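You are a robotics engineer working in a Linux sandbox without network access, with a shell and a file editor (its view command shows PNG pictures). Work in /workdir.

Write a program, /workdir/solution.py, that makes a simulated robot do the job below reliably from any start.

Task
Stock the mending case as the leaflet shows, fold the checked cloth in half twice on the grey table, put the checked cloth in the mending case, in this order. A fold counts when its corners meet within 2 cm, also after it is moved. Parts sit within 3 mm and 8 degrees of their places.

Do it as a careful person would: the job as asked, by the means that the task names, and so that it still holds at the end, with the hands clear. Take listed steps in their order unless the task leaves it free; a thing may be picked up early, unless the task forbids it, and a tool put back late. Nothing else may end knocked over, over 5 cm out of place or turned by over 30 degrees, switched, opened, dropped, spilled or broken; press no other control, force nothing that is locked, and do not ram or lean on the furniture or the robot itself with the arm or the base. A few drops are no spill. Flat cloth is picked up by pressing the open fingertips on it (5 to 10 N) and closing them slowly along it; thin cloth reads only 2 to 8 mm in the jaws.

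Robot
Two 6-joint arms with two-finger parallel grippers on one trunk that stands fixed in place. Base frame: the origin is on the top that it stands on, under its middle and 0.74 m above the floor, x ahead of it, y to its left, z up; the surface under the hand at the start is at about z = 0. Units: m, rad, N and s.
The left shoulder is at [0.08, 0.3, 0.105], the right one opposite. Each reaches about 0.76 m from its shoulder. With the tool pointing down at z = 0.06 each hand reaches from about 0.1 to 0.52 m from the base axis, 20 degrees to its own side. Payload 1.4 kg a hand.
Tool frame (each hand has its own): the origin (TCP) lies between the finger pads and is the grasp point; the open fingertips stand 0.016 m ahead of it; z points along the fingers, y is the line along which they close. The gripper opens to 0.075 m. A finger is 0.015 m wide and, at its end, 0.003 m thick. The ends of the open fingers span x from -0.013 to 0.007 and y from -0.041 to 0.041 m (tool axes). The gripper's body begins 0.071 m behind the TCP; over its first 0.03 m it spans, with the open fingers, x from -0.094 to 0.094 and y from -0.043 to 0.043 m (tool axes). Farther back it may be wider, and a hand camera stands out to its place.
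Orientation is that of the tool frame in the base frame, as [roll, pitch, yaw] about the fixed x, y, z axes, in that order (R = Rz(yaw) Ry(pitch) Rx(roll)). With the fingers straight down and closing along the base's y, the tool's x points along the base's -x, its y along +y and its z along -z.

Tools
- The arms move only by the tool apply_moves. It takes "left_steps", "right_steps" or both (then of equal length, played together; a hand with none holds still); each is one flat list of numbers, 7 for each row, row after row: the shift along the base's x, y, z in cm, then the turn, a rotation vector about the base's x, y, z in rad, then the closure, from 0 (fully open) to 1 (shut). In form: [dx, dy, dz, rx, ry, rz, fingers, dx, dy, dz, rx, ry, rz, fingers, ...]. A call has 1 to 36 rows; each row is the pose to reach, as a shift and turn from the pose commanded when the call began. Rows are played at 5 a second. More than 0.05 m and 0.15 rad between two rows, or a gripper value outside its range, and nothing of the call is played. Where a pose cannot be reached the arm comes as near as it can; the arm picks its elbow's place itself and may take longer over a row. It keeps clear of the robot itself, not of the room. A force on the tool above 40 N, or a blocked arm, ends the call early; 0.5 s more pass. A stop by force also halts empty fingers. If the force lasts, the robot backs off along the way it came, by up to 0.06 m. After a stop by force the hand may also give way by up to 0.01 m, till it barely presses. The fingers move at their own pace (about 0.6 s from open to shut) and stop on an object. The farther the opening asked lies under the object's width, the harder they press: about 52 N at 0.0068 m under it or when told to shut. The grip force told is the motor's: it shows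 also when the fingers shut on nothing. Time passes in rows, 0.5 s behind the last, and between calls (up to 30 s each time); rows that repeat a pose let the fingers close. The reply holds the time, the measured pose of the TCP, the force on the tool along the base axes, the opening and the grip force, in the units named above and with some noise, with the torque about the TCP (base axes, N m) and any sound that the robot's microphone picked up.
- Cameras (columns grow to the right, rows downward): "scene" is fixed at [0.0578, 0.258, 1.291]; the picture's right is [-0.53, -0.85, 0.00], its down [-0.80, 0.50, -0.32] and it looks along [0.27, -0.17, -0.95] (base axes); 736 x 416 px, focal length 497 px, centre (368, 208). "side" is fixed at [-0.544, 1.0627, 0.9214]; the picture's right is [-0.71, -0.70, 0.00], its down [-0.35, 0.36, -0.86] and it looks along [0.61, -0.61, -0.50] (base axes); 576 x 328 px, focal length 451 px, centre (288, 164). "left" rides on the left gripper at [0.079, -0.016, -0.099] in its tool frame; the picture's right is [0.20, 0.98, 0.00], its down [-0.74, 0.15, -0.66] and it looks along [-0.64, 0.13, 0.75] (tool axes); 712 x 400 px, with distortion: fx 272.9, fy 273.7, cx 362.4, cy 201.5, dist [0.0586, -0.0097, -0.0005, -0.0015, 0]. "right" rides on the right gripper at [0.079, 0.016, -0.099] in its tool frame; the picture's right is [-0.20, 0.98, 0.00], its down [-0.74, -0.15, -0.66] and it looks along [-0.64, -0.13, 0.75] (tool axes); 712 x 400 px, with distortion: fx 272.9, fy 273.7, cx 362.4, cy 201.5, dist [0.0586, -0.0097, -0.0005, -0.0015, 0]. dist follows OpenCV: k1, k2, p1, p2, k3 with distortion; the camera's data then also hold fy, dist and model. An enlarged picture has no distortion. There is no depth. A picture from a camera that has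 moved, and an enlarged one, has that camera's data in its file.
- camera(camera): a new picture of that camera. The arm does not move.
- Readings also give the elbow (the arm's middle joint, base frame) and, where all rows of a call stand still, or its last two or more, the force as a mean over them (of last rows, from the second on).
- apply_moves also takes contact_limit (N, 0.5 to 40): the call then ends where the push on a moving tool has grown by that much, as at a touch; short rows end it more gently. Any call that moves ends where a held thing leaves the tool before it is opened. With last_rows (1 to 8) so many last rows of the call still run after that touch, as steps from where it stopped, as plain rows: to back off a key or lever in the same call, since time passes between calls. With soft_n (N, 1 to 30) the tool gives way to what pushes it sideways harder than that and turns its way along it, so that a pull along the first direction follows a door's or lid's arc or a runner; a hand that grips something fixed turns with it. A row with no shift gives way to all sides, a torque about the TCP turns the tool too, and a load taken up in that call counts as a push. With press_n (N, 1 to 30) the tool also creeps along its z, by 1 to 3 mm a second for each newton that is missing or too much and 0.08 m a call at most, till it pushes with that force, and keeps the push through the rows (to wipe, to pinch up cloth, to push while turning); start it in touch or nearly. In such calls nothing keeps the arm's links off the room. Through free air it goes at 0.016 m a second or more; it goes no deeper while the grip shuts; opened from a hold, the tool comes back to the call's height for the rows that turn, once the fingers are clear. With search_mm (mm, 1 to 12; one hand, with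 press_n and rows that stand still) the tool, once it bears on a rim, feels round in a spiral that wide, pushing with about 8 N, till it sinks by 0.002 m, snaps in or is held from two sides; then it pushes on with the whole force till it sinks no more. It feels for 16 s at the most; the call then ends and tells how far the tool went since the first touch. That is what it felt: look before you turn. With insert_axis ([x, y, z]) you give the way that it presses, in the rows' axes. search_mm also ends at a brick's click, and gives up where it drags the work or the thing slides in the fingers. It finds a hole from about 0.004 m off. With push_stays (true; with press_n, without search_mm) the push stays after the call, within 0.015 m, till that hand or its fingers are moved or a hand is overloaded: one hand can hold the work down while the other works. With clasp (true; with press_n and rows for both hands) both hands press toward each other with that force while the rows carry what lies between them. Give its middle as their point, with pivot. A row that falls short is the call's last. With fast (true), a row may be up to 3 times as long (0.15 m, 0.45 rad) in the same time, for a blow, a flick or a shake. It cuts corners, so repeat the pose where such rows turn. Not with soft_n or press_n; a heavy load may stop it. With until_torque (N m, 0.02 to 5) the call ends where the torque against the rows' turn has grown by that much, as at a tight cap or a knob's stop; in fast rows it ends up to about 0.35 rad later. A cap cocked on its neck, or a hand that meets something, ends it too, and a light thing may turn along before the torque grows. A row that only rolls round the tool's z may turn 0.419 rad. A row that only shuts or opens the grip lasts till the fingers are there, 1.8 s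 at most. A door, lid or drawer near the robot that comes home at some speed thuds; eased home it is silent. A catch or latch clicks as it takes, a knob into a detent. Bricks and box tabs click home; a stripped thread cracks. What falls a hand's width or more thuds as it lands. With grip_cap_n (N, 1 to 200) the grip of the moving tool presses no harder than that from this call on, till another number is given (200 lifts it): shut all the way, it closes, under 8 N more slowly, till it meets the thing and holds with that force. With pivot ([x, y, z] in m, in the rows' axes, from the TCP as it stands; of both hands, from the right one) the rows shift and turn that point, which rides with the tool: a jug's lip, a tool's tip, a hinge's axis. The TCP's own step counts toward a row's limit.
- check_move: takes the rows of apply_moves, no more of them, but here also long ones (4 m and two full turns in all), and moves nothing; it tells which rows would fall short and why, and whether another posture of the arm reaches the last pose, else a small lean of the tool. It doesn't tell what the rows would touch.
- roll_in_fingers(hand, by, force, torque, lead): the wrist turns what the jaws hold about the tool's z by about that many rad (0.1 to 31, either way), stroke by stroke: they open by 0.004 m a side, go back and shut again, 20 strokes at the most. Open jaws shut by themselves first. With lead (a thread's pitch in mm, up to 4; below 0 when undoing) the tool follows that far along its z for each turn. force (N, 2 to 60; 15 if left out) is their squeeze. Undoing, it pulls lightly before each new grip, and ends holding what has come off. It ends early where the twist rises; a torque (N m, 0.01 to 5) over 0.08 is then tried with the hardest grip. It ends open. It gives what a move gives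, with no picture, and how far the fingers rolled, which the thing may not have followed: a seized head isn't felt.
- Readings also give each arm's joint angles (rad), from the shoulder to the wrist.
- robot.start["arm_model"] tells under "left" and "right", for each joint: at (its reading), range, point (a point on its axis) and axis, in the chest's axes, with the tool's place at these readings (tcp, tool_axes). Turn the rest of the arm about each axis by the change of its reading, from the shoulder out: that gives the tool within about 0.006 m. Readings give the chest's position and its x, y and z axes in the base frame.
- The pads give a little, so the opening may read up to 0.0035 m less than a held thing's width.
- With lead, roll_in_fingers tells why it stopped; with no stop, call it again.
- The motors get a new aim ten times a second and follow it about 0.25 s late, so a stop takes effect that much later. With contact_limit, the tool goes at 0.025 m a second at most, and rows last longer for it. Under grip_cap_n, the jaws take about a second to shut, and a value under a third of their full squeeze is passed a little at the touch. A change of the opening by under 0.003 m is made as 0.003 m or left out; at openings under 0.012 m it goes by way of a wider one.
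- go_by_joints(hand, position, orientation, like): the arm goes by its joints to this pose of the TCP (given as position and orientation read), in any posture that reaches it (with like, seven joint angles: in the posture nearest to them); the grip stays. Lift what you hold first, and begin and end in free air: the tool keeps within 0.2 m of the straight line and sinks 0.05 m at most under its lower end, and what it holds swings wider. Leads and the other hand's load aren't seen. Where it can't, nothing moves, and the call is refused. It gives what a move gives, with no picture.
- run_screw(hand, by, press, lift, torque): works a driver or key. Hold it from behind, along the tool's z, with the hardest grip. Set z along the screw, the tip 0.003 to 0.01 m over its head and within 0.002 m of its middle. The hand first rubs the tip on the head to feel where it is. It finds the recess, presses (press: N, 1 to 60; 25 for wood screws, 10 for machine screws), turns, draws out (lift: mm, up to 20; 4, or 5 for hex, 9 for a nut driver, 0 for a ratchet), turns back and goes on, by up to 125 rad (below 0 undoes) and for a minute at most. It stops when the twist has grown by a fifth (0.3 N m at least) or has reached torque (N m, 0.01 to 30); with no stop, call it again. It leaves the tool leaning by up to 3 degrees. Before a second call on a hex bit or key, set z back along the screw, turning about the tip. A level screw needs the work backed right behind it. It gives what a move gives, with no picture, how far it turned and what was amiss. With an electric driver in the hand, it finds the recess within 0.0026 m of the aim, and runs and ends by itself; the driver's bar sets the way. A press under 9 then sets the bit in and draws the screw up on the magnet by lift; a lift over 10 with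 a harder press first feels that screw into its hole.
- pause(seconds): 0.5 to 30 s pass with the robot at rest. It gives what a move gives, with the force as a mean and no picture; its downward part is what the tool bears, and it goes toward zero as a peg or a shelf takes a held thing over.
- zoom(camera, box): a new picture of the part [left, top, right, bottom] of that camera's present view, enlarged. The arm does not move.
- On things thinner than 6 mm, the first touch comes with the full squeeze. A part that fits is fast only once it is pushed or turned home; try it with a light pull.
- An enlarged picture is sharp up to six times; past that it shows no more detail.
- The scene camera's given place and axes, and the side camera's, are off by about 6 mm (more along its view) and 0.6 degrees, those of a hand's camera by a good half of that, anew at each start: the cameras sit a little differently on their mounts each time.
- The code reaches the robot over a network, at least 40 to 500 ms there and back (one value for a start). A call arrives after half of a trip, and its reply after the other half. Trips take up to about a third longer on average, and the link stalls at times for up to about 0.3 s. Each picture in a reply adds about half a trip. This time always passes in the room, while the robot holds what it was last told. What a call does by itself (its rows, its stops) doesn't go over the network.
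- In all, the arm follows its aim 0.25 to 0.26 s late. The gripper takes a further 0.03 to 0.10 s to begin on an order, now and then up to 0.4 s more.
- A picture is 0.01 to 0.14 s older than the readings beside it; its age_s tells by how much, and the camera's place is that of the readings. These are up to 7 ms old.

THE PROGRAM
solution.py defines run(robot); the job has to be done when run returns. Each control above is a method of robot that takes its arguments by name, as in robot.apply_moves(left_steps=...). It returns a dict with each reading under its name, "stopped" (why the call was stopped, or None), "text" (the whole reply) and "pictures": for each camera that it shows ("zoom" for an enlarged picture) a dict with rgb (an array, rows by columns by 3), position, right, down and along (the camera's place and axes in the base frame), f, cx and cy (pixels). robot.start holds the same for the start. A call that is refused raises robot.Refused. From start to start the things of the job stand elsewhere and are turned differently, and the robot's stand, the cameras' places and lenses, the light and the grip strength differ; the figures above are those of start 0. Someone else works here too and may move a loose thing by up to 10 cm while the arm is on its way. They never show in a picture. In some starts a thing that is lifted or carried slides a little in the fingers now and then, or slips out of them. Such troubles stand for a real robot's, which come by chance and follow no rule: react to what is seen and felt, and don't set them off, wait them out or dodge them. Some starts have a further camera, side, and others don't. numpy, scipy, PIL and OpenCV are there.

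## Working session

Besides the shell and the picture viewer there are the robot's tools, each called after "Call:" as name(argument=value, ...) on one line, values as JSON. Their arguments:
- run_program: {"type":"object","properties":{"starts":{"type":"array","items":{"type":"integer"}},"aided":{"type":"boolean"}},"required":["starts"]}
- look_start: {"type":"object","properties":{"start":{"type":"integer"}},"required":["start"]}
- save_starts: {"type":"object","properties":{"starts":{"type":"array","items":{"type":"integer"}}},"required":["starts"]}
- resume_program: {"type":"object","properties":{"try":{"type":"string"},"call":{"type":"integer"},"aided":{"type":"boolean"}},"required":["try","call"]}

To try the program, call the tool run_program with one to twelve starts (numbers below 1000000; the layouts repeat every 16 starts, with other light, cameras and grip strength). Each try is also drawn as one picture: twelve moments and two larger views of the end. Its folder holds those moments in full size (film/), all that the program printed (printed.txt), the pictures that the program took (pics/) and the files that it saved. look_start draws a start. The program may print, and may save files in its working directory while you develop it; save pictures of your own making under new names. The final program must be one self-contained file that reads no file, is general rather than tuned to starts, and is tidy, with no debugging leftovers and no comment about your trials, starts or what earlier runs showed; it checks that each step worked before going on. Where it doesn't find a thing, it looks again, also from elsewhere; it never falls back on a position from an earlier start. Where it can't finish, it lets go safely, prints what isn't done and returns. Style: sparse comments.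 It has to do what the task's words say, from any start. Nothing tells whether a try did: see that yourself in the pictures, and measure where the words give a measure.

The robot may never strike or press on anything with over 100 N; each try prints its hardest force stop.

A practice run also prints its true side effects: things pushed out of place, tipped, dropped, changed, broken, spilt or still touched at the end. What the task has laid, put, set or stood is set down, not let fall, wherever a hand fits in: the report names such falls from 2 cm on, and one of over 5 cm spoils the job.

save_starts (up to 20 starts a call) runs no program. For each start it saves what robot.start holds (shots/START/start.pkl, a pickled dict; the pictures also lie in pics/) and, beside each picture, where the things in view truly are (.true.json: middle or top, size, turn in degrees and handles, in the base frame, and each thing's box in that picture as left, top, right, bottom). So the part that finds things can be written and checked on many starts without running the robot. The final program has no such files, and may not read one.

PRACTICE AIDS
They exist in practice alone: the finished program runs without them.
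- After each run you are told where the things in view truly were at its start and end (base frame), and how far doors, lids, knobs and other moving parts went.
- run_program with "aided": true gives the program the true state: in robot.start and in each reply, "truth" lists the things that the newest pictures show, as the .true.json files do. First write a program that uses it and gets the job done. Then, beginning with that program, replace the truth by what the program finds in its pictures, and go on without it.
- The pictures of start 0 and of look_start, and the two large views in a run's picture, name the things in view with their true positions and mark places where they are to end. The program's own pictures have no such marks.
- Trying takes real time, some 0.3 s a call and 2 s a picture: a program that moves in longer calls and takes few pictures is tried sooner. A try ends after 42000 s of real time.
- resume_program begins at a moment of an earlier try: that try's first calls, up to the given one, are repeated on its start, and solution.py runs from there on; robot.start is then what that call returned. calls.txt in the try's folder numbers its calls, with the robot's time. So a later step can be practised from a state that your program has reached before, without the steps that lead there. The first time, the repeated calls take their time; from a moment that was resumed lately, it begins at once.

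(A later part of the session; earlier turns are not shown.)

View /workdir/v/a.png

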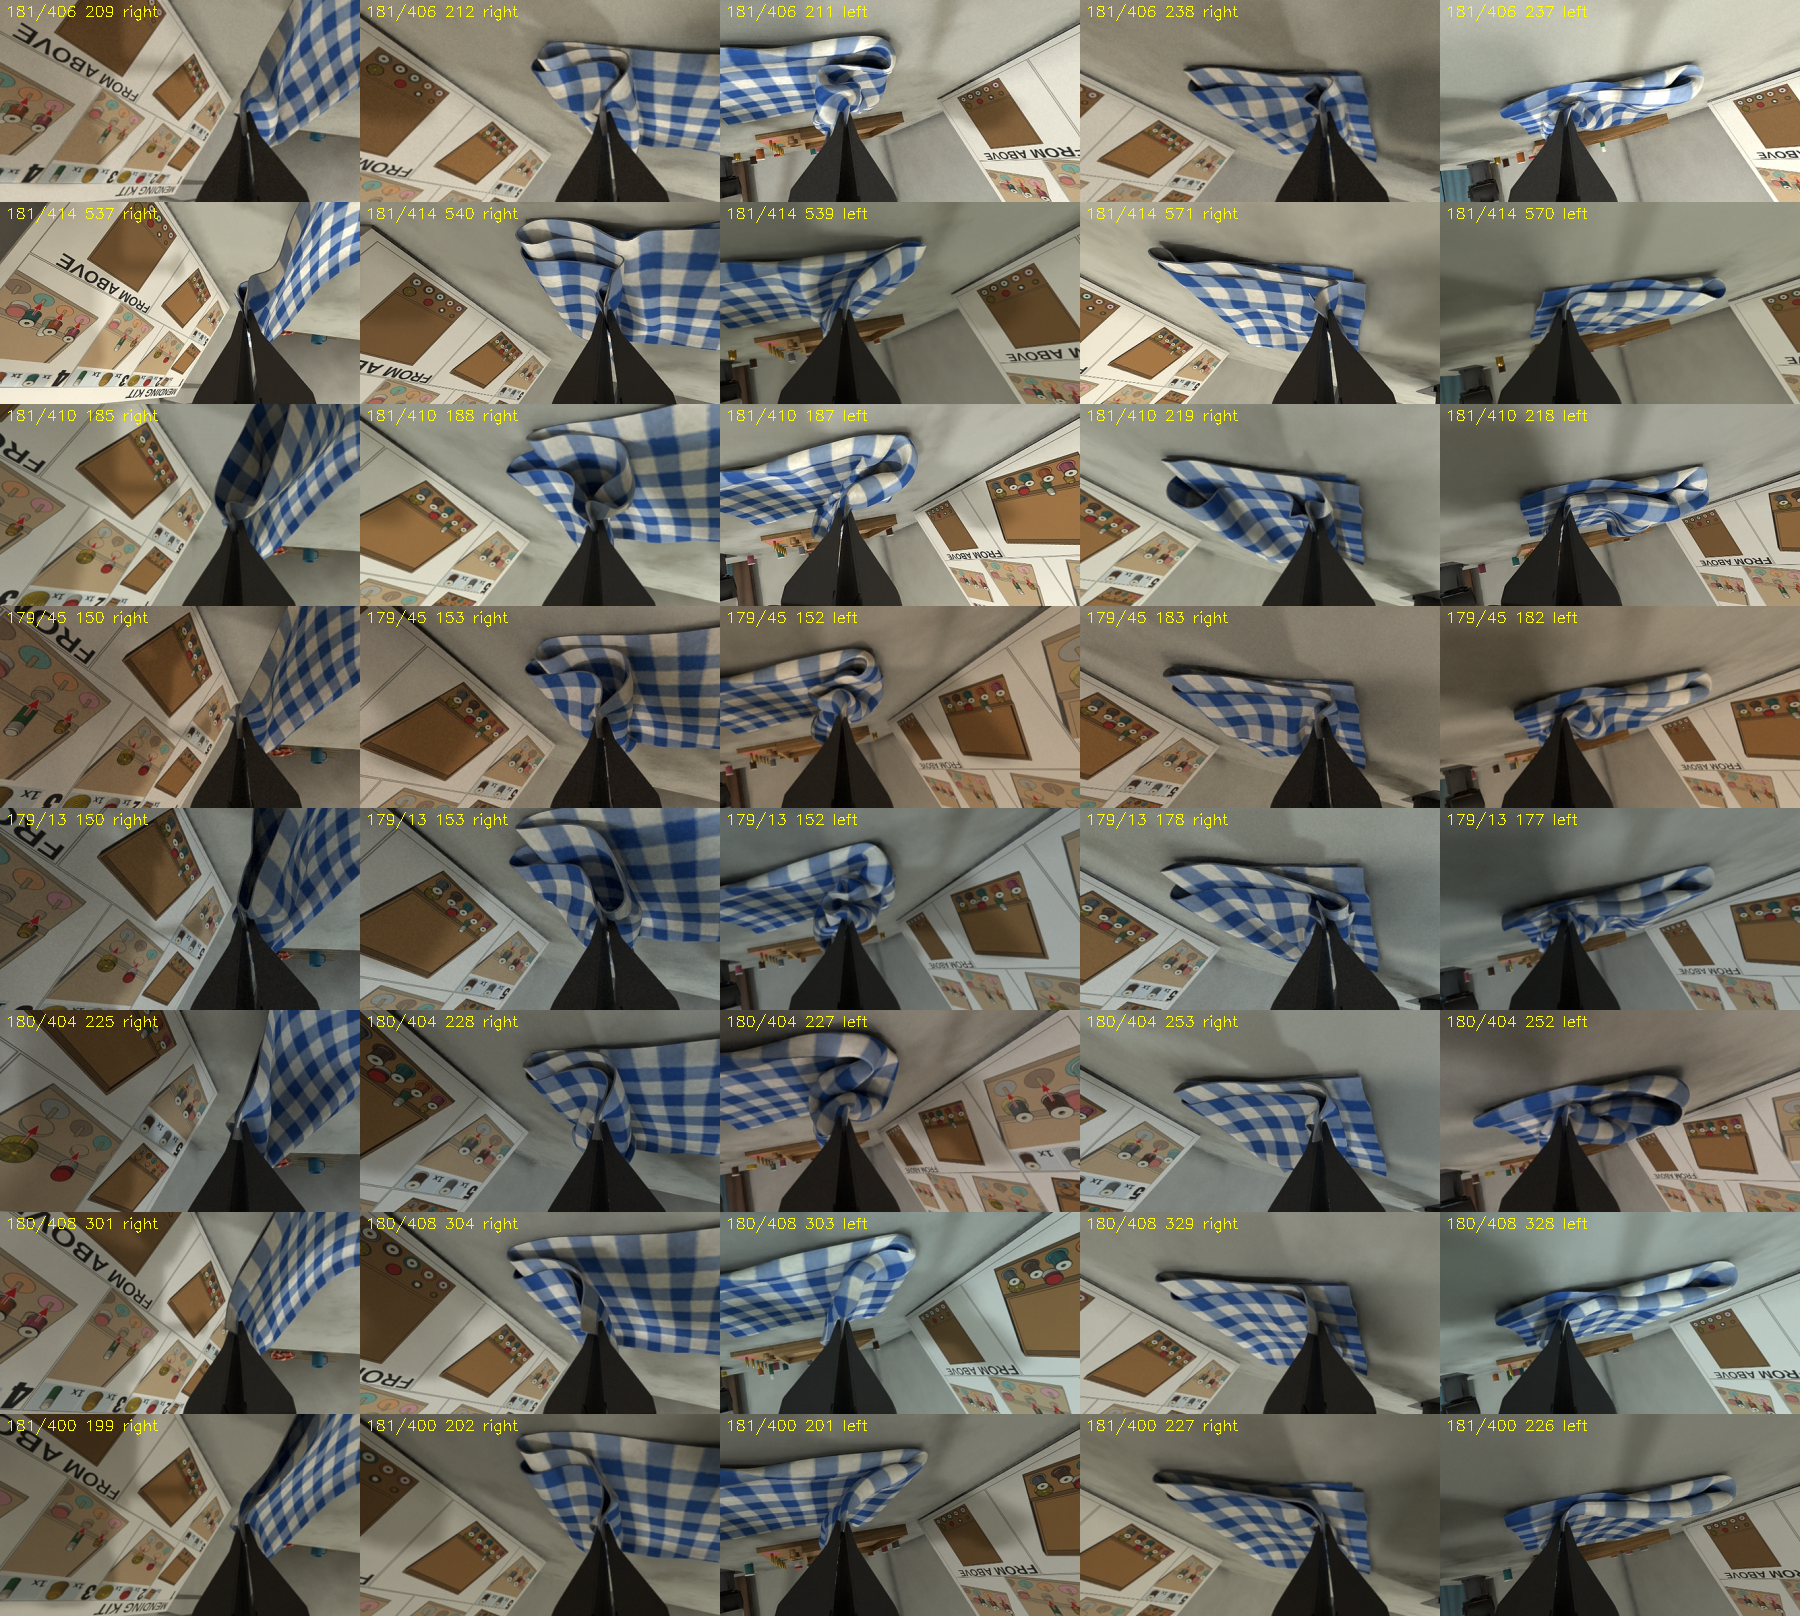

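```bash
cd /workdir && cat x/var.py && cat x/c20.py && grep -n "dev_look\|if 0" src/7_cloth.py
```

```text
C=dict(look=1,stow=1,DOWN=((-.185,.115,.3),(-.15,.112,.35),(-.11,.095,.35),(-.085,.075,.35)),NEAR=((-.085,.05,.35),(-.069,.035,.35)))
D=dict(look=1,stow=1,DOWN=((-.155,.135,.3),(-.13,.13,.4),(-.11,.12,.5),(-.085,.1,.5)),NEAR=((-.09,.065,.5),(-.069,.035,.35)))
VAR={**{n:C for n in (406,410,45,415,0,403)},**{n:D for n in (414,13,404,109,405,401)}}

def run(robot):
  try:
    n,rig=ready(robot); T.update(VAR.get(n,{})); dev('VAR',VAR.get(n))
    T.update(now=1,room=1); virtual_parts(rig); f=Folder(rig)
    [setattr(SecondFold,k,v) for k,v in T.items() if k.isupper()]; [setattr(FirstFold,k[2:],v) for k,v in T.items() if k[:2]=='f_']
    f.persist(f.fold_twice)
    if 'fake' in T:
        room=rig.room; motion=f.tray@planar(np.array(T['fake']))@inverse(f.tray)
        for p in room.parts: p.foot=apply(motion,p.foot)
        dev('FAKE',place(room.case)); room.case=motion@room.case
        old=Folder.watch_case; count=[0]
        def watch(s):
            count[0]+=1
            if count[0]>=T['when']: old(s)
        Folder.watch_case=watch
    T.get("stow") and f.persist(f.stow); dev('END',place(rig.room.case))
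  except Exception as e: dev('CRASH',repr(e),[(x.name,x.lineno) for x in traceback.extract_tb(e.__traceback__)])
207:        dev_now(self.rig, 'pressed'); dev_look(arms)  #D
211:        dev_now(self.rig, 'shut'); dev_look(arms)  #D
264:        dev_now(self.rig, 'trailing'); dev_look(self.arms)  #D
274:        dev_now(self.rig, 'down'); dev_look(self.arms)  #D
277:        dev_now(self.rig, 'wide'); dev_look(self.arms)  #D
279:        dev_now(self.rig, 'open'); dev_look(self.arms)  #D
354:        dev_now(self.rig, 'lift'); dev_look(self.arms)  #D
356:        dev_now(self.rig, 'high'); dev_look(self.arms)  #D
357:        for stop in self.DOWN: self.go(stop); dev_look(self.arms)  #D
358:        if 0:  #D
```

```bash
cd /workdir && cat > x/var.py <<'E'
VC=dict(look=1,stow=1,DOWN=((-.185,.115,.3),(-.15,.112,.35),(-.11,.095,.35),(-.085,.075,.35)),NEAR=((-.085,.05,.35),(-.069,.035,.35)))
VD=dict(look=1,stow=1,DOWN=((-.155,.135,.3),(-.13,.13,.4),(-.11,.12,.5),(-.085,.1,.5)),NEAR=((-.09,.065,.5),(-.069,.035,.35)))
VAR={**{n:VC for n in (406,410,45,415,0,403)},**{n:VD for n in (414,13,404,109,405,401)}}
E
python3 bx.py x/var.py x/c20.py && timeout 500 python3 -u mock.py 6 | grep -v TIGHT | tail -15; cat src/7_cloth.py
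```

```text
2704 lines
== 6
16 27s  slide [0.3   0.168 0.   ] -0.2 left right [0.33 0.34 0.29 0.29] [0.33 0.1  0.25 0.06] expect sheet [307. 173.] 0.02 [340. 340.] 0.93
68 149s  slide [0.2606 0.11   0.    ] -1.5708 left right [0.32 0.3  0.43 0.19] [0.32 0.06 0.21 0.1 ] expect sheet [325. 150.] -1.10 [166. 333.] 1.00
82 180s  slide [0.2606 0.11   0.    ] -0.4712 left right [0.43 0.2  0.38 0.11] [0.22 0.1  0.14 0.11] expect sheet [267. 112.] -1.53 [166. 333.] 1.00
133 303s  END [ 0.252 -0.14   0.   ]


# -------------------------------------------------------- seeing the cloth

CLOTH, LAYER = .333, .00105


def cloth_evidence(views, points, doubt=.2, favour=1):
    """Above zero where the views show blue at the points, below zero where they show none. Near views count more."""
    points, evidence = points + 2 * LAYER * Z, np.zeros(points.shape[:-1])
    for view in views:
        pixels, weight = view.project(points), view.eye[2] / ((points - view.eye) ** 2).sum(-1)
        evidence += weight ** favour * (lookup(view.blueness, pixels) - doubt) * view.shows(pixels)
    return evidence


class Sheet:
    """The rectangle round the cloth, and the share of it that the cloth fills."""

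    def __init__(self, frame, size, filled=1.):
        self.frame, self.size, self.filled = frame, np.array(size), filled
    def __repr__(self): return f'sheet {np.round(place(self.frame)[:2] * 1000)} {heading(self.frame[:3, 0]):.2f} {np.round(self.size * 1000)} {self.filled:.2f}'  #D

    def folds(self, play=.04, filled=.78):
        """How often the cloth is folded in half; None if its outline fits no such folds."""
        halved = self.size < .75 * CLOTH
        return halved.sum() if self.filled > filled and (abs(self.size - CLOTH / (1 + halved)) < play).all() else None

    def points(self, spare=0.):
        return apply(self.frame, grid(*[np.linspace(-half, half, 12) for half in self.size / 2 + spare], [0]))

    def edges(self):
        """For each edge: a frame in its middle with x inward, and the cloth's length and width from there."""
        return [(self.frame @ pose(0 * Z, rot(i * PI / 2 * Z)) @ pose(-self.size[i % 2] / 2 * X), *np.roll(self.size, i))
                for i in range(4)]

    def corners(self):
        return [edge @ pose(-width / 2 * Y) for edge, _, width in self.edges()]

    def facing(self, direction):
        """The same rectangle with its x axis as near to the direction as can be, and across it if it is a strip."""
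        edge, *size = max(self.edges(), key=lambda each: (each[1] < .75 * each[2], each[0][:3, 0] @ direction))
        return Sheet(pose(place(self.frame), edge), size, self.filled)

    def arc(self, drift, turn):
        """Closely spaced motions that drift and turn the cloth evenly; the drift turns along with the cloth."""
        middle = place(self.frame)
        shares = np.pad(np.linspace(0, 1, int((norm(drift) + .11 * abs(turn)) / .011) + 2), 2, 'edge')
        chords = (shares * np.sinc(shares * turn / 2 / PI))[:, None] * (rot(np.outer(shares * turn / 2, Z)) @ drift)
        return pose(middle + chords, rot(np.outer(shares * turn, Z))) @ pose(-middle)

    def tows(self, drift, turn):
        """Spots by which to tow the cloth so that friction turns it as asked, each with the drift that fits it."""
        middle = place(self.frame)
        rests, spots = (self.points(spare) - middle for spare in (-.01, -.035))
        drifts = drift + grid(span(.24, .01), span(.24, .01), [0])
        drags = unit(drifts[:, None] + turn * np.cross(Z, rests))
        force, moment = drags.mean(1), np.cross(rests, drags)[..., 2:].mean(1)
        off_line = abs(force @ np.cross(Z, spots).T - moment) / (norm(force)[:, None] + 1e-6)
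        misfit = norm(drifts - drift)[:, None] + 5 * off_line + .2 * abs(unit(force) @ spots.T - .04)
        return zip(misfit.min(0), middle + spots, drifts[misfit.argmin(0)])


def find_sheet(views, room, direction):
    def patch_areas(mask):
        _, labels, stats, _ = cv2.connectedComponentsWithStats(mask)
        return mask * stats[labels, cv2.CC_STAT_AREA] * step ** 2

    step = .0015
    along_x, along_y = span(TABLE_HALF[0], step), span(TABLE_HALF[1], step)
    points = room.grounded(apply(room.table, grid(along_x, along_y, [0]))).reshape(len(along_x), -1, 3)
    blue = (cloth_evidence(views, points, favour=3) > 0).astype(np.uint8)
    blue[blue > 0] = body_distance(points[blue > 0] + .01 * Z) > .01
    blue = cv2.morphologyEx(blue, cv2.MORPH_OPEN, np.ones((3, 3)))
    blue[patch_areas(blue) < .0001] = 0
    areas = patch_areas(cv2.morphologyEx(blue, cv2.MORPH_CLOSE, cv2.getStructuringElement(cv2.MORPH_ELLIPSE, (31, 31))))
    if areas.max() < .004:
        return None
    middle, size, degrees = cv2.minAreaRect(points[areas == areas.max(), :2].astype(np.float32))
    return Sheet(planar(np.array([*middle, np.radians(degrees)])), size, areas.max() / np.prod(size)).facing(direction)


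def find_corner(views, guess, along, across, reach=.03):
    """The corner near the guess from which the cloth extends along and across; None if there is none."""
    for outside, inside, step, turns in ((reach + .02, reach + .04, .002, span(.24, .06)), (.032, .06, .0008, span(.15, .025))):
        steps = np.arange(-outside, inside, step)
        fits = []
        for turn in turns:
            axes = np.array([along, across]) @ rot(turn * Z).T
            evidence = cloth_evidence(views, guess + grid(steps, steps) @ axes, .08).reshape(len(steps), -1) * step ** 2
            sums = evidence[::-1, ::-1].cumsum(0).cumsum(1)[::-1, ::-1]
            offset = steps[[*np.unravel_index(sums.argmax(), sums.shape)]] - step / 2
            fits.append((sums.max() - evidence.clip(0).sum(), (evidence > 0).sum() * step ** 2, offset, axes))
        _, area, offset, (along, across) = max(fits, key=lambda fit: fit[0])
        if area < .0004 or offset.min() < .006 - outside:
            return None
        guess = guess + offset @ [along, across]
    return guess


# ----------------------------------------------------------------- folding

PEAK_FORCE, PIN_FORCE = 18, 3.5
T = {}  #D


def squeeze(rig, poses, opening, shut=.001, cap=200):
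    """Shut the fingers slowly while the hands take the poses given for each opening."""
    openings = np.r_[np.linspace(opening, .012, 10)[1:], np.full(8, shut)]
    for _ in range(4):
        try:
            return rig.play({arm: ([posed(max(each, .01)) for each in openings], openings)
                             for arm, posed in poses.items()}, grip_cap_n=cap)
        except Stopped as stop:
            # Cloth that gives way between the fingers is reported as a lost hold.
            if 'left the tool' not in str(stop):
                raise
            openings = openings[openings <= max(shut, *(arm.gap for arm in poses))]


class Fold:
    """Both hands pinch up the far end of the cloth and bring it onto the other end."""

    def __init__(self, rig, sheet):
        self.rig, self.arms = rig, rig.arms
        edge, _, width = min(sheet.edges(), key=lambda each: each[0][0, 0])
        self.onward = edge[:3, 0]
        self.corners = {arm: place(edge) - width / 2 * self.inward(arm) for arm in self.arms}
        self.insets, self.splays = dict(zip(self.arms, self.INSETS)), dict(zip(self.arms, self.SPLAYS))

    def inward(self, arm):
        return np.cross(Z, self.onward) * (1 if arm is self.rig.left else -1)

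    def tool(self, arm, onward, height, tilt=0., opening=0.):
        """The pose with the rear fingertip at this place from the hand's corner; a tilt points the fingers back."""
        turn = rot(tilt * np.cross(Z, self.onward))
        matrix = turn @ hand_down(heading(self.inward(arm)), self.splays[arm])
        point = self.corners[arm] + self.insets[arm] * self.inward(arm) + onward * self.onward
        return at_tip(point + (height + .006 * abs(matrix[2, 0])) * Z + opening / 2 * turn @ self.onward, matrix)

    def go(self, *stops, arms=None, step=.012, opening=None):
        self.rig.carry({arm: [self.tool(arm, *stop) for stop in stops] for arm in arms or self.arms}, step, opening)

    def see_corners(self, arms, toward, reach=.03):
        overview = self.rig.look(np.vstack([corner + grid([-.1, .1], [-.1, .1], [0]) for corner in self.corners.values()]))
        for arm in arms:
            corner = find_corner([arm.look(), overview], self.corners[arm], toward * self.onward, self.inward(arm), reach)
            dev_corner(arm, corner)  #D
            if corner is None:
                raise Trouble('a corner of the cloth is not where it should be')
            self.corners[arm] = corner

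    def spacing(self):
        return norm(self.corners[self.rig.left] - self.corners[self.rig.right])

    def square_up(self, middle):
        spacing, self.onward = self.spacing() + self.STRETCH, -X
        self.corners = {arm: middle - spacing / 2 * self.inward(arm) for arm in self.arms}

    def within_reach(self):
        """Splay the hands as far as they need to reach their corners; returns whether that is enough."""
        for arm in self.arms:
            while not arm.reaches(np.array([self.tool(arm, self.FARTHEST, height) for height in (-.01, .02)]), .08).all():
                self.splays[arm] += .04
                if self.splays[arm] > .82:
                    return False
        return True

    def take_up(self):
        arms = self.arms
        for arm in arms:
            arm.set_opening(.04)
            arm.travel(*arm.leaning([shifted(self.tool(arm, .05, .05), -.07 * (self.LAYERS - 1) * self.inward(arm))]))
        for attempt in range(4):
            self.pinch(arms, attempt)
            dev('GAP', *[arm.gap * 1000 for arm in self.arms])  #D
            arms = self.missed()
            if not arms:
                return
        raise Trouble('the fingers did not catch the cloth')

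    def missed(self):
        return [arm for arm in self.arms if arm.gap < 1.2 * LAYER]

    def pinch(self, arms, attempt):
        """Gather the edge between one fingertip on the cloth and one that sweeps in from beside it."""
        depths = dict(zip(self.arms, np.add(self.DEPTHS, .002 * attempt)))
        opening = max(depths.values()) + .008

        def tool(arm, height, gap):
            if self.LAYERS == 1:
                return self.tool(arm, depths[arm] - opening, height, -.03, gap)
            return self.tool(arm, depths[arm], height, -.0022 / max(gap, .025), -gap)

        def pressed(arm, gap):
            return arm.pressing(shifted(tool(arm, 0, gap), self.LEAD * self.onward), self.FORCE, self.PUSH * self.onward)

        for arm in arms:
            arm.set_opening(opening)
        self.rig.carry({arm: [tool(arm, .04, opening)] for arm in arms})
        self.see_corners(arms, 1)
        self.within_reach()
        for arm in arms:
            arm.settle(tool(arm, .002 + .005 * self.LAYERS, opening))
        self.rig.play({arm: ([arm.pressing(tool(arm, 0, opening), self.FORCE * share) for share in (0, .3, .6, 1, 1)], None)
                       for arm in arms})
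        dev_now(self.rig, 'pressed'); dev_look(arms)  #D
        self.rig.play({arm: ([pressed(arm, opening)], None) for arm in arms})
        dev_now(self.rig, 'loaded')  #D
        squeeze(self.rig, {arm: partial(pressed, arm) for arm in arms}, opening)
        dev_now(self.rig, 'shut'); dev_look(arms)  #D
        self.rig.carry({arm: [shifted(arm.tool, height * Z) for height in (0, .012)] for arm in arms}, .006)

    def settle(self, *stop):
        for arm in self.arms:
            arm.settle(self.tool(arm, *stop), .008)

    def pin_and_open(self, onward, toward, opening, arms):
        """Hold the cloth down with one finger while the other one opens, a little higher, onward or back."""
        openings = np.r_[0, 0, np.linspace(0, opening, 7)]
        forces = np.minimum(2 * np.arange(9), PIN_FORCE)
        self.rig.play({arm: ([arm.pressing(self.tool(arm, onward + min(toward, 0) * gap, 0, -.07 * toward, gap), force)
                              for gap, force in zip(openings, forces)], openings) for arm in arms})
        self.rig.carry({arm: [shifted(arm.tool, height * Z) for height in (.006, .05)] for arm in arms}, .008)
        dev_now(self.rig, 'open')  #D

    def stroke(self, onward, toward, length):
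        self.go(*[(onward - .012, .05, -.08 * toward)] * 3, opening=0)
        self.go((onward - .012, .014, -.08 * toward), (onward, .008, -.08 * toward), step=.008)
        self.pin_and_open(onward, toward, length, self.arms)

    def leave(self):
        self.rig.carry({arm: [shifted(arm.goal, .02 * Z), shifted(arm.goal, .05 * Z - .06 * self.inward(arm))] for arm in self.arms})
        [arm.look() for arm in self.arms]  #D


class FirstFold(Fold):
    """The cloth is lifted and laid down turned over, so that the crease left by the pinch ends up lying flat."""
    LAYERS, INSETS, DEPTHS, SPLAYS, STRETCH = 1, (.021, .021), (.032, .032), (.15, .15), .011
    FORCE, LEAD, PUSH, FARTHEST = 9, 0, 0, -.016
    SHORT, SKEW, ALONG = .016, .019, .009

    def aim_at_other_end(self):
        """Take the corners of the lying end as the goal, as far as the spacing of the held ones allows."""
        (left, right), spacing = self.arms, self.spacing()
        self.see_corners(self.arms, 1, .05)
        dev_held(self.arms); dev_now(self.rig, 'aimed')  #D
        self.corners[right] = self.corners[right] + self.SKEW * self.onward
        across = unit(self.corners[right] - self.corners[left])
        middle = (self.corners[left] + self.corners[right]) / 2 + self.ALONG * across
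        self.onward = np.cross(across, Z)
        self.corners = {left: middle - spacing / 2 * across, right: middle + spacing / 2 * across}
        self.within_reach()

    def make(self, beside):
        self.take_up()
        self.go((.02, .08, .1), (.02, .16, .4))
        self.square_up(beside + [.47, .19, 0])
        self.go((.01, .27, .8), (.01, .34, 1.1), (.01, .34, 1.1))
        self.rig.call('pause', seconds=4)
        dev_now(self.rig, 'hanging')  #D
        self.splays = dict(zip(self.arms, self.SPLAYS))
        self.go((.02, .322, 1.05), (.075, .29, .8), (.2, .16, .3))
        dev_now(self.rig, 'trailing'); dev_look(self.arms)  #D
        self.corners = {arm: corner + .045 * self.onward for arm, corner in self.corners.items()}
        self.go((.115, .12, .1), (.06, .06))
        short = self.SHORT
        self.aim_at_other_end()
        arc = [(short + back, height) for back, height in ((.028, .06), (.011, .032), (.009, .03))]
        self.go(arc[0], arc[1], arc[1])
        self.aim_at_other_end()
        self.go(arc[2], (short + .002, .012))
        self.settle(short, .007)
        dev_now(self.rig, 'down'); dev_look(self.arms)  #D
        gaps = np.array([.008, .02, .035, .05, .05])
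        self.rig.play({arm: ([self.tool(arm, short - .85 * gap, .008, 0, gap) for gap in gaps], gaps) for arm in self.arms})
        dev_now(self.rig, 'wide'); dev_look(self.arms)  #D
        self.go((short - .044, .04, 0, .05), step=.008)
< truncated lines 285-392 >
...  self.arms, self.corners[left], self.insets[left], self.splays[left] = [left], self.corners[right], 0, .1
        self.onward = rot(PI / 4 * Z) @ self.onward
        left.travel(self.tool(left, -.07, .05))
        self.stroke(-.058, 1, .072)


TOW_PATH = [(.11, -.015), (.07, -.01), (.035, -.005), (0, 0), (-.055, .018), (-.102, -.008), (-.106, -.055), (-.086, -.095)]


def astride(corner, lean, inward, height, gap):
    """The pose over a corner with the inner fingertip at this place and the outer one a little lower."""
    turn = rot(-.003 / max(gap + .003, .024) * Y)
    return corner @ at_tip([inward, 0, height] - gap / 2 * turn @ X, turn @ hand_down(-PI / 2, lean))


class Folder:
    """Folds the cloth and lays it in the case."""

    def __init__(self, rig):
        self.rig, self.room, self.failures = rig, rig.room, 0
        self.sheet = self.peak = self.depth = None
        self.beside = max(self.tray[1, 3] + .15, .55 * self.tray[1, 3] + .08) * Y

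    @property
    def tray(self):
        return self.room.case @ pose(TRAY_MIDDLE, rot(PI / 2 * Z))

    def survey(self):
        """See all of the cloth, with a hand camera too where the scene camera's sight is blocked or too slanting."""
        rig = self.rig
        unseen = area = self.sheet.points(.04) if self.sheet else self.room.free_spots(.05)
        direction, views = self.sheet.frame[:3, 0] if self.sheet else X, []
        for attempt in range(6):
            if attempt < 2:
                rig.stand_aside(area)
                views = [rig.look(area + .3 * (area - area.mean(0)))]
            else:
                views += self.look_closer(unseen)
            self.sheet = find_sheet(views, self.room, direction)
            unseen = area = self.sheet.points(.015) if self.sheet else self.room.free_spots(.05)
            if self.sheet:
                steepness = unit(place(rig.scene.frame) - area.mean(0))[2]
                slanting = attempt < 3 and self.sheet.folds() != 0 and steepness < .85
                unseen = area[cloth_evidence(views[1:] if slanting else views, area) == 0]
                if len(unseen) <= .02 * attempt * len(area):
                    dev_cloth(self.sheet)  #D
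                    return self.sheet
        raise Trouble('the cloth was not found')

    def look_closer(self, points):
        middle = points.mean(0)
        for arm in sorted(self.rig.arms, key=lambda arm: norm(middle - place(arm.root))):
            tools = np.concatenate([arm.viewpoints(point, (.24, .42), 150, .025)
                                    for point in self.rig.random.choice(points, 16)])
            tools = tools[tools[:, 2, 3] > .12]
            steepness = np.minimum(unit(place(tools @ arm.mount) - middle)[:, 2], .92)
            costs = .01 * arm.effort(tools) - arm.sees(tools, points).mean(1) - steepness
            with suppress(Trouble):
                arm.go_to_any(tools[np.argsort(costs)])
                return [arm.look(arms=[arm.other])]
        return []

    def slides(self, goal, turn):
        """Fingertip spots, drift and turn of slides toward the goal, best first. An open cloth needs both hands."""
        rig, sheet, middle = self.rig, self.sheet, place(self.sheet.frame)
        long = sheet.size > .75 * CLOTH
        across = Y if long.all() else sheet.frame[:3, long.argmax()] * np.sign(sheet.frame[1, long.argmax()])
        choices = []
        for part, detour in product(turn * np.array([1, .75, .5, 0]), np.outer([0, .014, .04], abs(turn) * (X + .6 * Y))):
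            drift = rot(-part / 2 * Z) @ (goal + detour - middle) / np.sinc(part / 2 / PI)
            left_over = .12 * abs(turn - part) + .5 * norm(detour)
            if long.any():
                lead = .06 * unit(drift)[0] * long.all()
                choices += [(left_over + abs(ahead - lead) / 2, dict(zip(rig.arms, middle + ahead * X + np.outer([.12, -.12], across))),
                             drift, part) for ahead in span(.06 if long.all() else .03, .03)]
            if not long.all():
                choices += [(left_over + misfit + .01 * norm(spot - place(arm.root)), {arm: spot}, fitting, part)
                            for misfit, spot, fitting in sheet.tows(drift, part) for arm in rig.arms]
        return [choice[1:] for choice in sorted(choices, key=lambda choice: choice[0])]

    def plan_slides(self, goal, turn):
        """The cloth's motions and the hands' ways for the slides that there is room for."""
        def room_round(points):
            return np.minimum(self.room.distance(points), body_distance(points)).min()

        def ways_for(arm, points, turns):
            for twist in (0, .5, -.5, 1, -1):
                yaws = heading(arm.outward(points.mean(0))) + turns - turns.mean() + twist
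                way = np.array(arm.leaning(at_tip(points, hand_down(yaws))))
                if arm.clearance(shifted(way, (.01 + points[0, 2]) * Z), 0, alone=True).min() > .012:
                    yield way

        def apart(ways):
            joints = [backward(arm.root, way) for arm, way in zip(self.rig.arms, ways)]
            return min(self.rig.left.apart(*joints).min(), .04) if ways[1:] else .04

        area, offered = self.sheet.points(-.008) + .012 * Z, []
        for spots, drift, part in self.slides(goal, turn):
            if offered.count(set(spots)) == (2 if self.sheet.folds() else 5):
                continue
            motions = self.sheet.arc(drift, part)
            tracks = {arm: self.room.grounded(apply(motions, [spot])[:, 0]) for arm, spot in spots.items()}
            if any(abs(norm(flat(track - place(arm.root))) - .39).max() > .2 for arm, track in tracks.items()):
                continue
            if room_round(apply(motions, area)) < min(room_round(area) - .005, .005):
                continue
            ways = max(product(*(ways_for(arm, track, heading(motions[:, :3, 0])) for arm, track in tracks.items())),
                       key=apart, default=None)
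            if ways and apart(ways) > .02:
                offered.append(set(spots))
                yield motions, dict(zip(spots, ways))

    def slide(self, goal, turn):
        """Slide the cloth along an arc under the fingertips."""
        rig = self.rig
        for motions, ways in self.plan_slides(goal, turn):
            with suppress(Trouble):
                for arm in rig.arms:
                    if arm not in ways:
                        arm.stand_aside(apply(motions[::4], self.sheet.points(.05)).reshape(-1, 3))
                for arm, way in ways.items():
                    arm.set_opening(0)
                    arm.travel(arm.raised(way[0], .05))
                if rig.allows({arm: [*way, arm.raised(way[-1], .06)] for arm, way in ways.items()}):
                    break
        else:
            raise Trouble('there is no room to slide the cloth')
        rig.carry({arm: [shifted(way[0], .01 * Z)] for arm, way in ways.items()})
        try:
            rig.play({arm: ([arm.pressing(tool, min(2 * row, 3)) for row, tool in enumerate(way)], None)
                      for arm, way in ways.items()})
        finally:
            distances = sum(norm(flat(tip(way[:-3]) - tip(arm.tool))) for arm, way in ways.items())
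            self.sheet.frame = motions[distances.argmin()] @ self.sheet.frame
        rig.carry({arm: [shifted(way[-1], .05 * Z)] for arm, way in ways.items()})
        dev('slide', goal, turn, *[arm.side for arm in ways], *[tip(w[[0, -1]])[:, :2].round(2).ravel() for w in ways.values()], 'expect', self.sheet)  #D
        self.survey()

    def arrange(self, goal, yaw, play=.016):
        for attempt in range(7):
            turn = rotvec(pose(goal, rot(yaw * Z)) @ inverse(self.sheet.frame))[2]
            if max(.13 * abs(turn), norm(place(self.sheet.frame) - goal)) < play + .003 * attempt:
                return
            self.slide(goal, turn)
        raise Trouble('the cloth does not slide')

    def fold(self, kind):
        if kind is FirstFold:
            self.sheet = self.sheet.facing(X)
            self.arrange(self.beside + [.3, .16, 0], 0)
        else:
            self.arrange(np.minimum([.263, .125, 0] + self.beside[1] * (Y - .3 * X), [.285, .11, 0]), -PI / 2)
        fold = kind(self.rig, self.sheet)
        if not fold.within_reach():
            raise Trouble('the cloth is out of reach')
        dev('splays', *fold.splays.values()); save_state(self, self.rig, f'ready{kind.LAYERS}')  #D
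        self.sheet = fold.make(self.beside)
        self.survey()

    def fold_twice(self):
        folds = self.survey().folds()
        while folds != 2:
            if folds is None:
                raise Trouble('the cloth does not lie flat and square')
            self.fold((FirstFold, SecondFold)[folds])
            if self.sheet.folds() != folds + 1:
                raise Trouble('a fold did not come out right')
            save_state(self, self.rig, f'fold{folds + 1}')  #D
            folds += 1

    def pinch_peak(self, arm):
        """Take hold of the corner where both folds meet. Returns its frame, with x along the diagonal."""
        peak = min(self.sheet.corners(), key=lambda corner: norm(place(corner) - self.peak)) @ pose(0 * Z, rot(PI / 4 * Z))
        peak[:3, 3], opening = self.room.grounded(place(peak)), .053 + .004 * self.failures
        leans = np.arange(0, .9, .02)
        tools = astride(peak, leans, .045, .025, opening)
        lean = leans[(arm.reaches(tools, .08) + np.minimum(arm.clearance(tools, opening), .015)).argmax()]
        arm.set_opening(opening)
        arm.travel(*arm.leaning([astride(peak, lean, .045, .05, opening)]))
        spots = grid(np.arange(-.02, .06, .001), span(.03, .001), [.003])
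        covered = spots[cloth_evidence([arm.look()], apply(peak, spots)) > 0, 0]
        if len(covered) < 100 or covered[12] < -.015:
            raise Trouble('the folded cloth is not where it was seen')
        self.depth = depth = covered[12] + opening - .021
        dev('NOTE peak depth', depth * 1000)  #D
        arm.settle(astride(peak, lean, depth, .025, opening))
        arm.look()  #D
        arm.follow([arm.pressing(astride(peak, lean, depth, height, opening), share * PEAK_FORCE)
                    for height, share in ((.014, 0), (.008, 0), (.004, .3), (.004, .7), (.004, 1), (.004, 1))])
        squeeze(self.rig, {arm: lambda gap: arm.pressing(
            astride(peak, lean, depth + min(opening - gap, .01), .004, gap), PEAK_FORCE)}, opening, 0, 25)
        arm.look(); dev_cloth('shut')  #D
        with suppress(Stopped):
            self.rig.carry({arm: [shifted(arm.tool, height * Z) for height in (0, .035)]})
        dev('GAP', arm.gap * 1000); arm.look(); dev_cloth('lifted')  #D
        if arm.gap < .7 * LAYER:
            raise Trouble('the fingers did not catch the folded cloth')
        return peak

    def watch_case(self):
        follow_case(self.rig, [self.sheet.points(.02) + WALL_TOP * Z])

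    def tow(self, peak, stop, height):
        """Tow the cloth by its peak to the stop, unless that lies behind. Returns the peak's new frame."""
        if unit(flat(stop - place(peak))) @ peak[:3, 0] > .5 or norm(stop - place(peak)) < .005:
            return peak
        way = []
        for spot in np.linspace(flat(place(peak)) + stop * Z, stop, int(norm(stop - place(peak)) / .011) + 2)[1:]:
            peak = pose(spot, rot(heading(apply(peak, .15 * X) - spot) * Z))
            way.append(peak @ at_tip([self.depth - .007, 0, height], hand_down(-PI / 2)))
        try:
            self.rig.carry({self.rig.right: way})
        finally:
            self.peak = tip(self.rig.right.tool)
        self.sheet.frame = peak @ pose(CLOTH / 8 ** .5 * X, rot(-PI / 4 * Z))
        return peak

    def draw_in(self):
        """Tow the cloth over the side wall of the case, and swing it round so that it ends square to the tray."""
        rig, arm = self.rig, self.rig.right
        rig.left.stand_aside(grid(np.linspace(.1, .55, 8), np.linspace(-.4, .2, 12), [0]))
        peak = self.pinch_peak(arm)
        for stop in TOW_PATH + TOW_PATH[-1:]:
            before = self.tray
            self.watch_case()
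            pushes_wall = place(inverse(before) @ self.tray)[0] < -.012
            dev('NOTE pushed', place(inverse(before) @ self.tray)[0] * 1000, pushes_wall)  #D
            peak = self.tow(peak, apply(self.tray, [*stop, 0]), .083 if pushes_wall else .043)
        laid = shifted(arm.goal, apply(self.tray, [.002, .012, .013]) - flat(place(self.tray)) - tip(arm.goal) * Z)
        rig.carry({arm: [laid if arm.clearance([laid], .03)[0] > 0 else shifted(laid, .018 * Z)]})
        arm.look(); dev_cloth('laid'); dev('GAP', arm.gap * 1000, 'room', arm.clearance([laid], .03))  #D
        arm.follow([shifted(arm.goal, gap / 4 * Z) for gap in (.012, .02, .03)], [.012, .02, .03])
        arm.withdraw()

    def overhang(self):
        self.watch_case()
        square = Sheet(inverse(self.tray) @ self.sheet.frame, [CLOTH / 2] * 2)
        dev('NOTE overhang', (abs(square.points()[:, :2]).max() - (CASE_SIDE - WALL)) * 1000)  #D
        return abs(square.points()[:, :2]).max() - (CASE_SIDE - WALL)

    def stow(self):
        if self.failures:
            self.survey()
        if self.peak is None:
            self.rig.stand_aside(self.room.case_area())
            self.watch_case()
            self.arrange(flat(apply(self.tray, [.275, .02, 0])), heading(-self.tray[:3, 0]), .025)
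            self.peak = apply(self.sheet.frame, CLOTH / 4 * (X + Y))
            save_state(self, self.rig, 'slid')  #D
        if self.overhang() > .09:
            self.draw_in()
            self.survey()
        for _ in range(4):
            if self.overhang() < .004:
                return
            askew = heading((inverse(self.tray) @ self.sheet.frame)[:3, 0])
            self.slide(flat(place(self.tray)), PI / 4 - (askew + PI / 4) % (PI / 2))
        if self.overhang() > .01:
            raise Trouble('the cloth does not lie inside the case')

    def recover(self):
        """Lower what the hands hold, open them and lift them clear."""
        for arm in self.rig.arms:
            arm.retake_aim()
        holding = [arm for arm in self.rig.arms if arm.opening < .002 and arm.gap > .7 * LAYER]
        if holding:
            with suppress(*SETBACKS):
                self.rig.carry({arm: [shifted(arm.goal, min(.02 - tip(arm.goal)[2], 0) * Z)] for arm in holding})
        for arm in self.rig.arms:
            if arm in holding or tip(arm.tool)[2] < .04:
                with suppress(*SETBACKS):
                    arm.set_opening(max(arm.gap, .03))
                    arm.withdraw()

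    def persist(self, step):
        for self.failures in range(5):
            try:
                return step()
            except SETBACKS as trouble:
                dev('TROUBLE', trouble, [(x.name, x.lineno) for x in traceback.extract_tb(trouble.__traceback__)])  #D
                reason = trouble
                self.recover()
        raise reason
```

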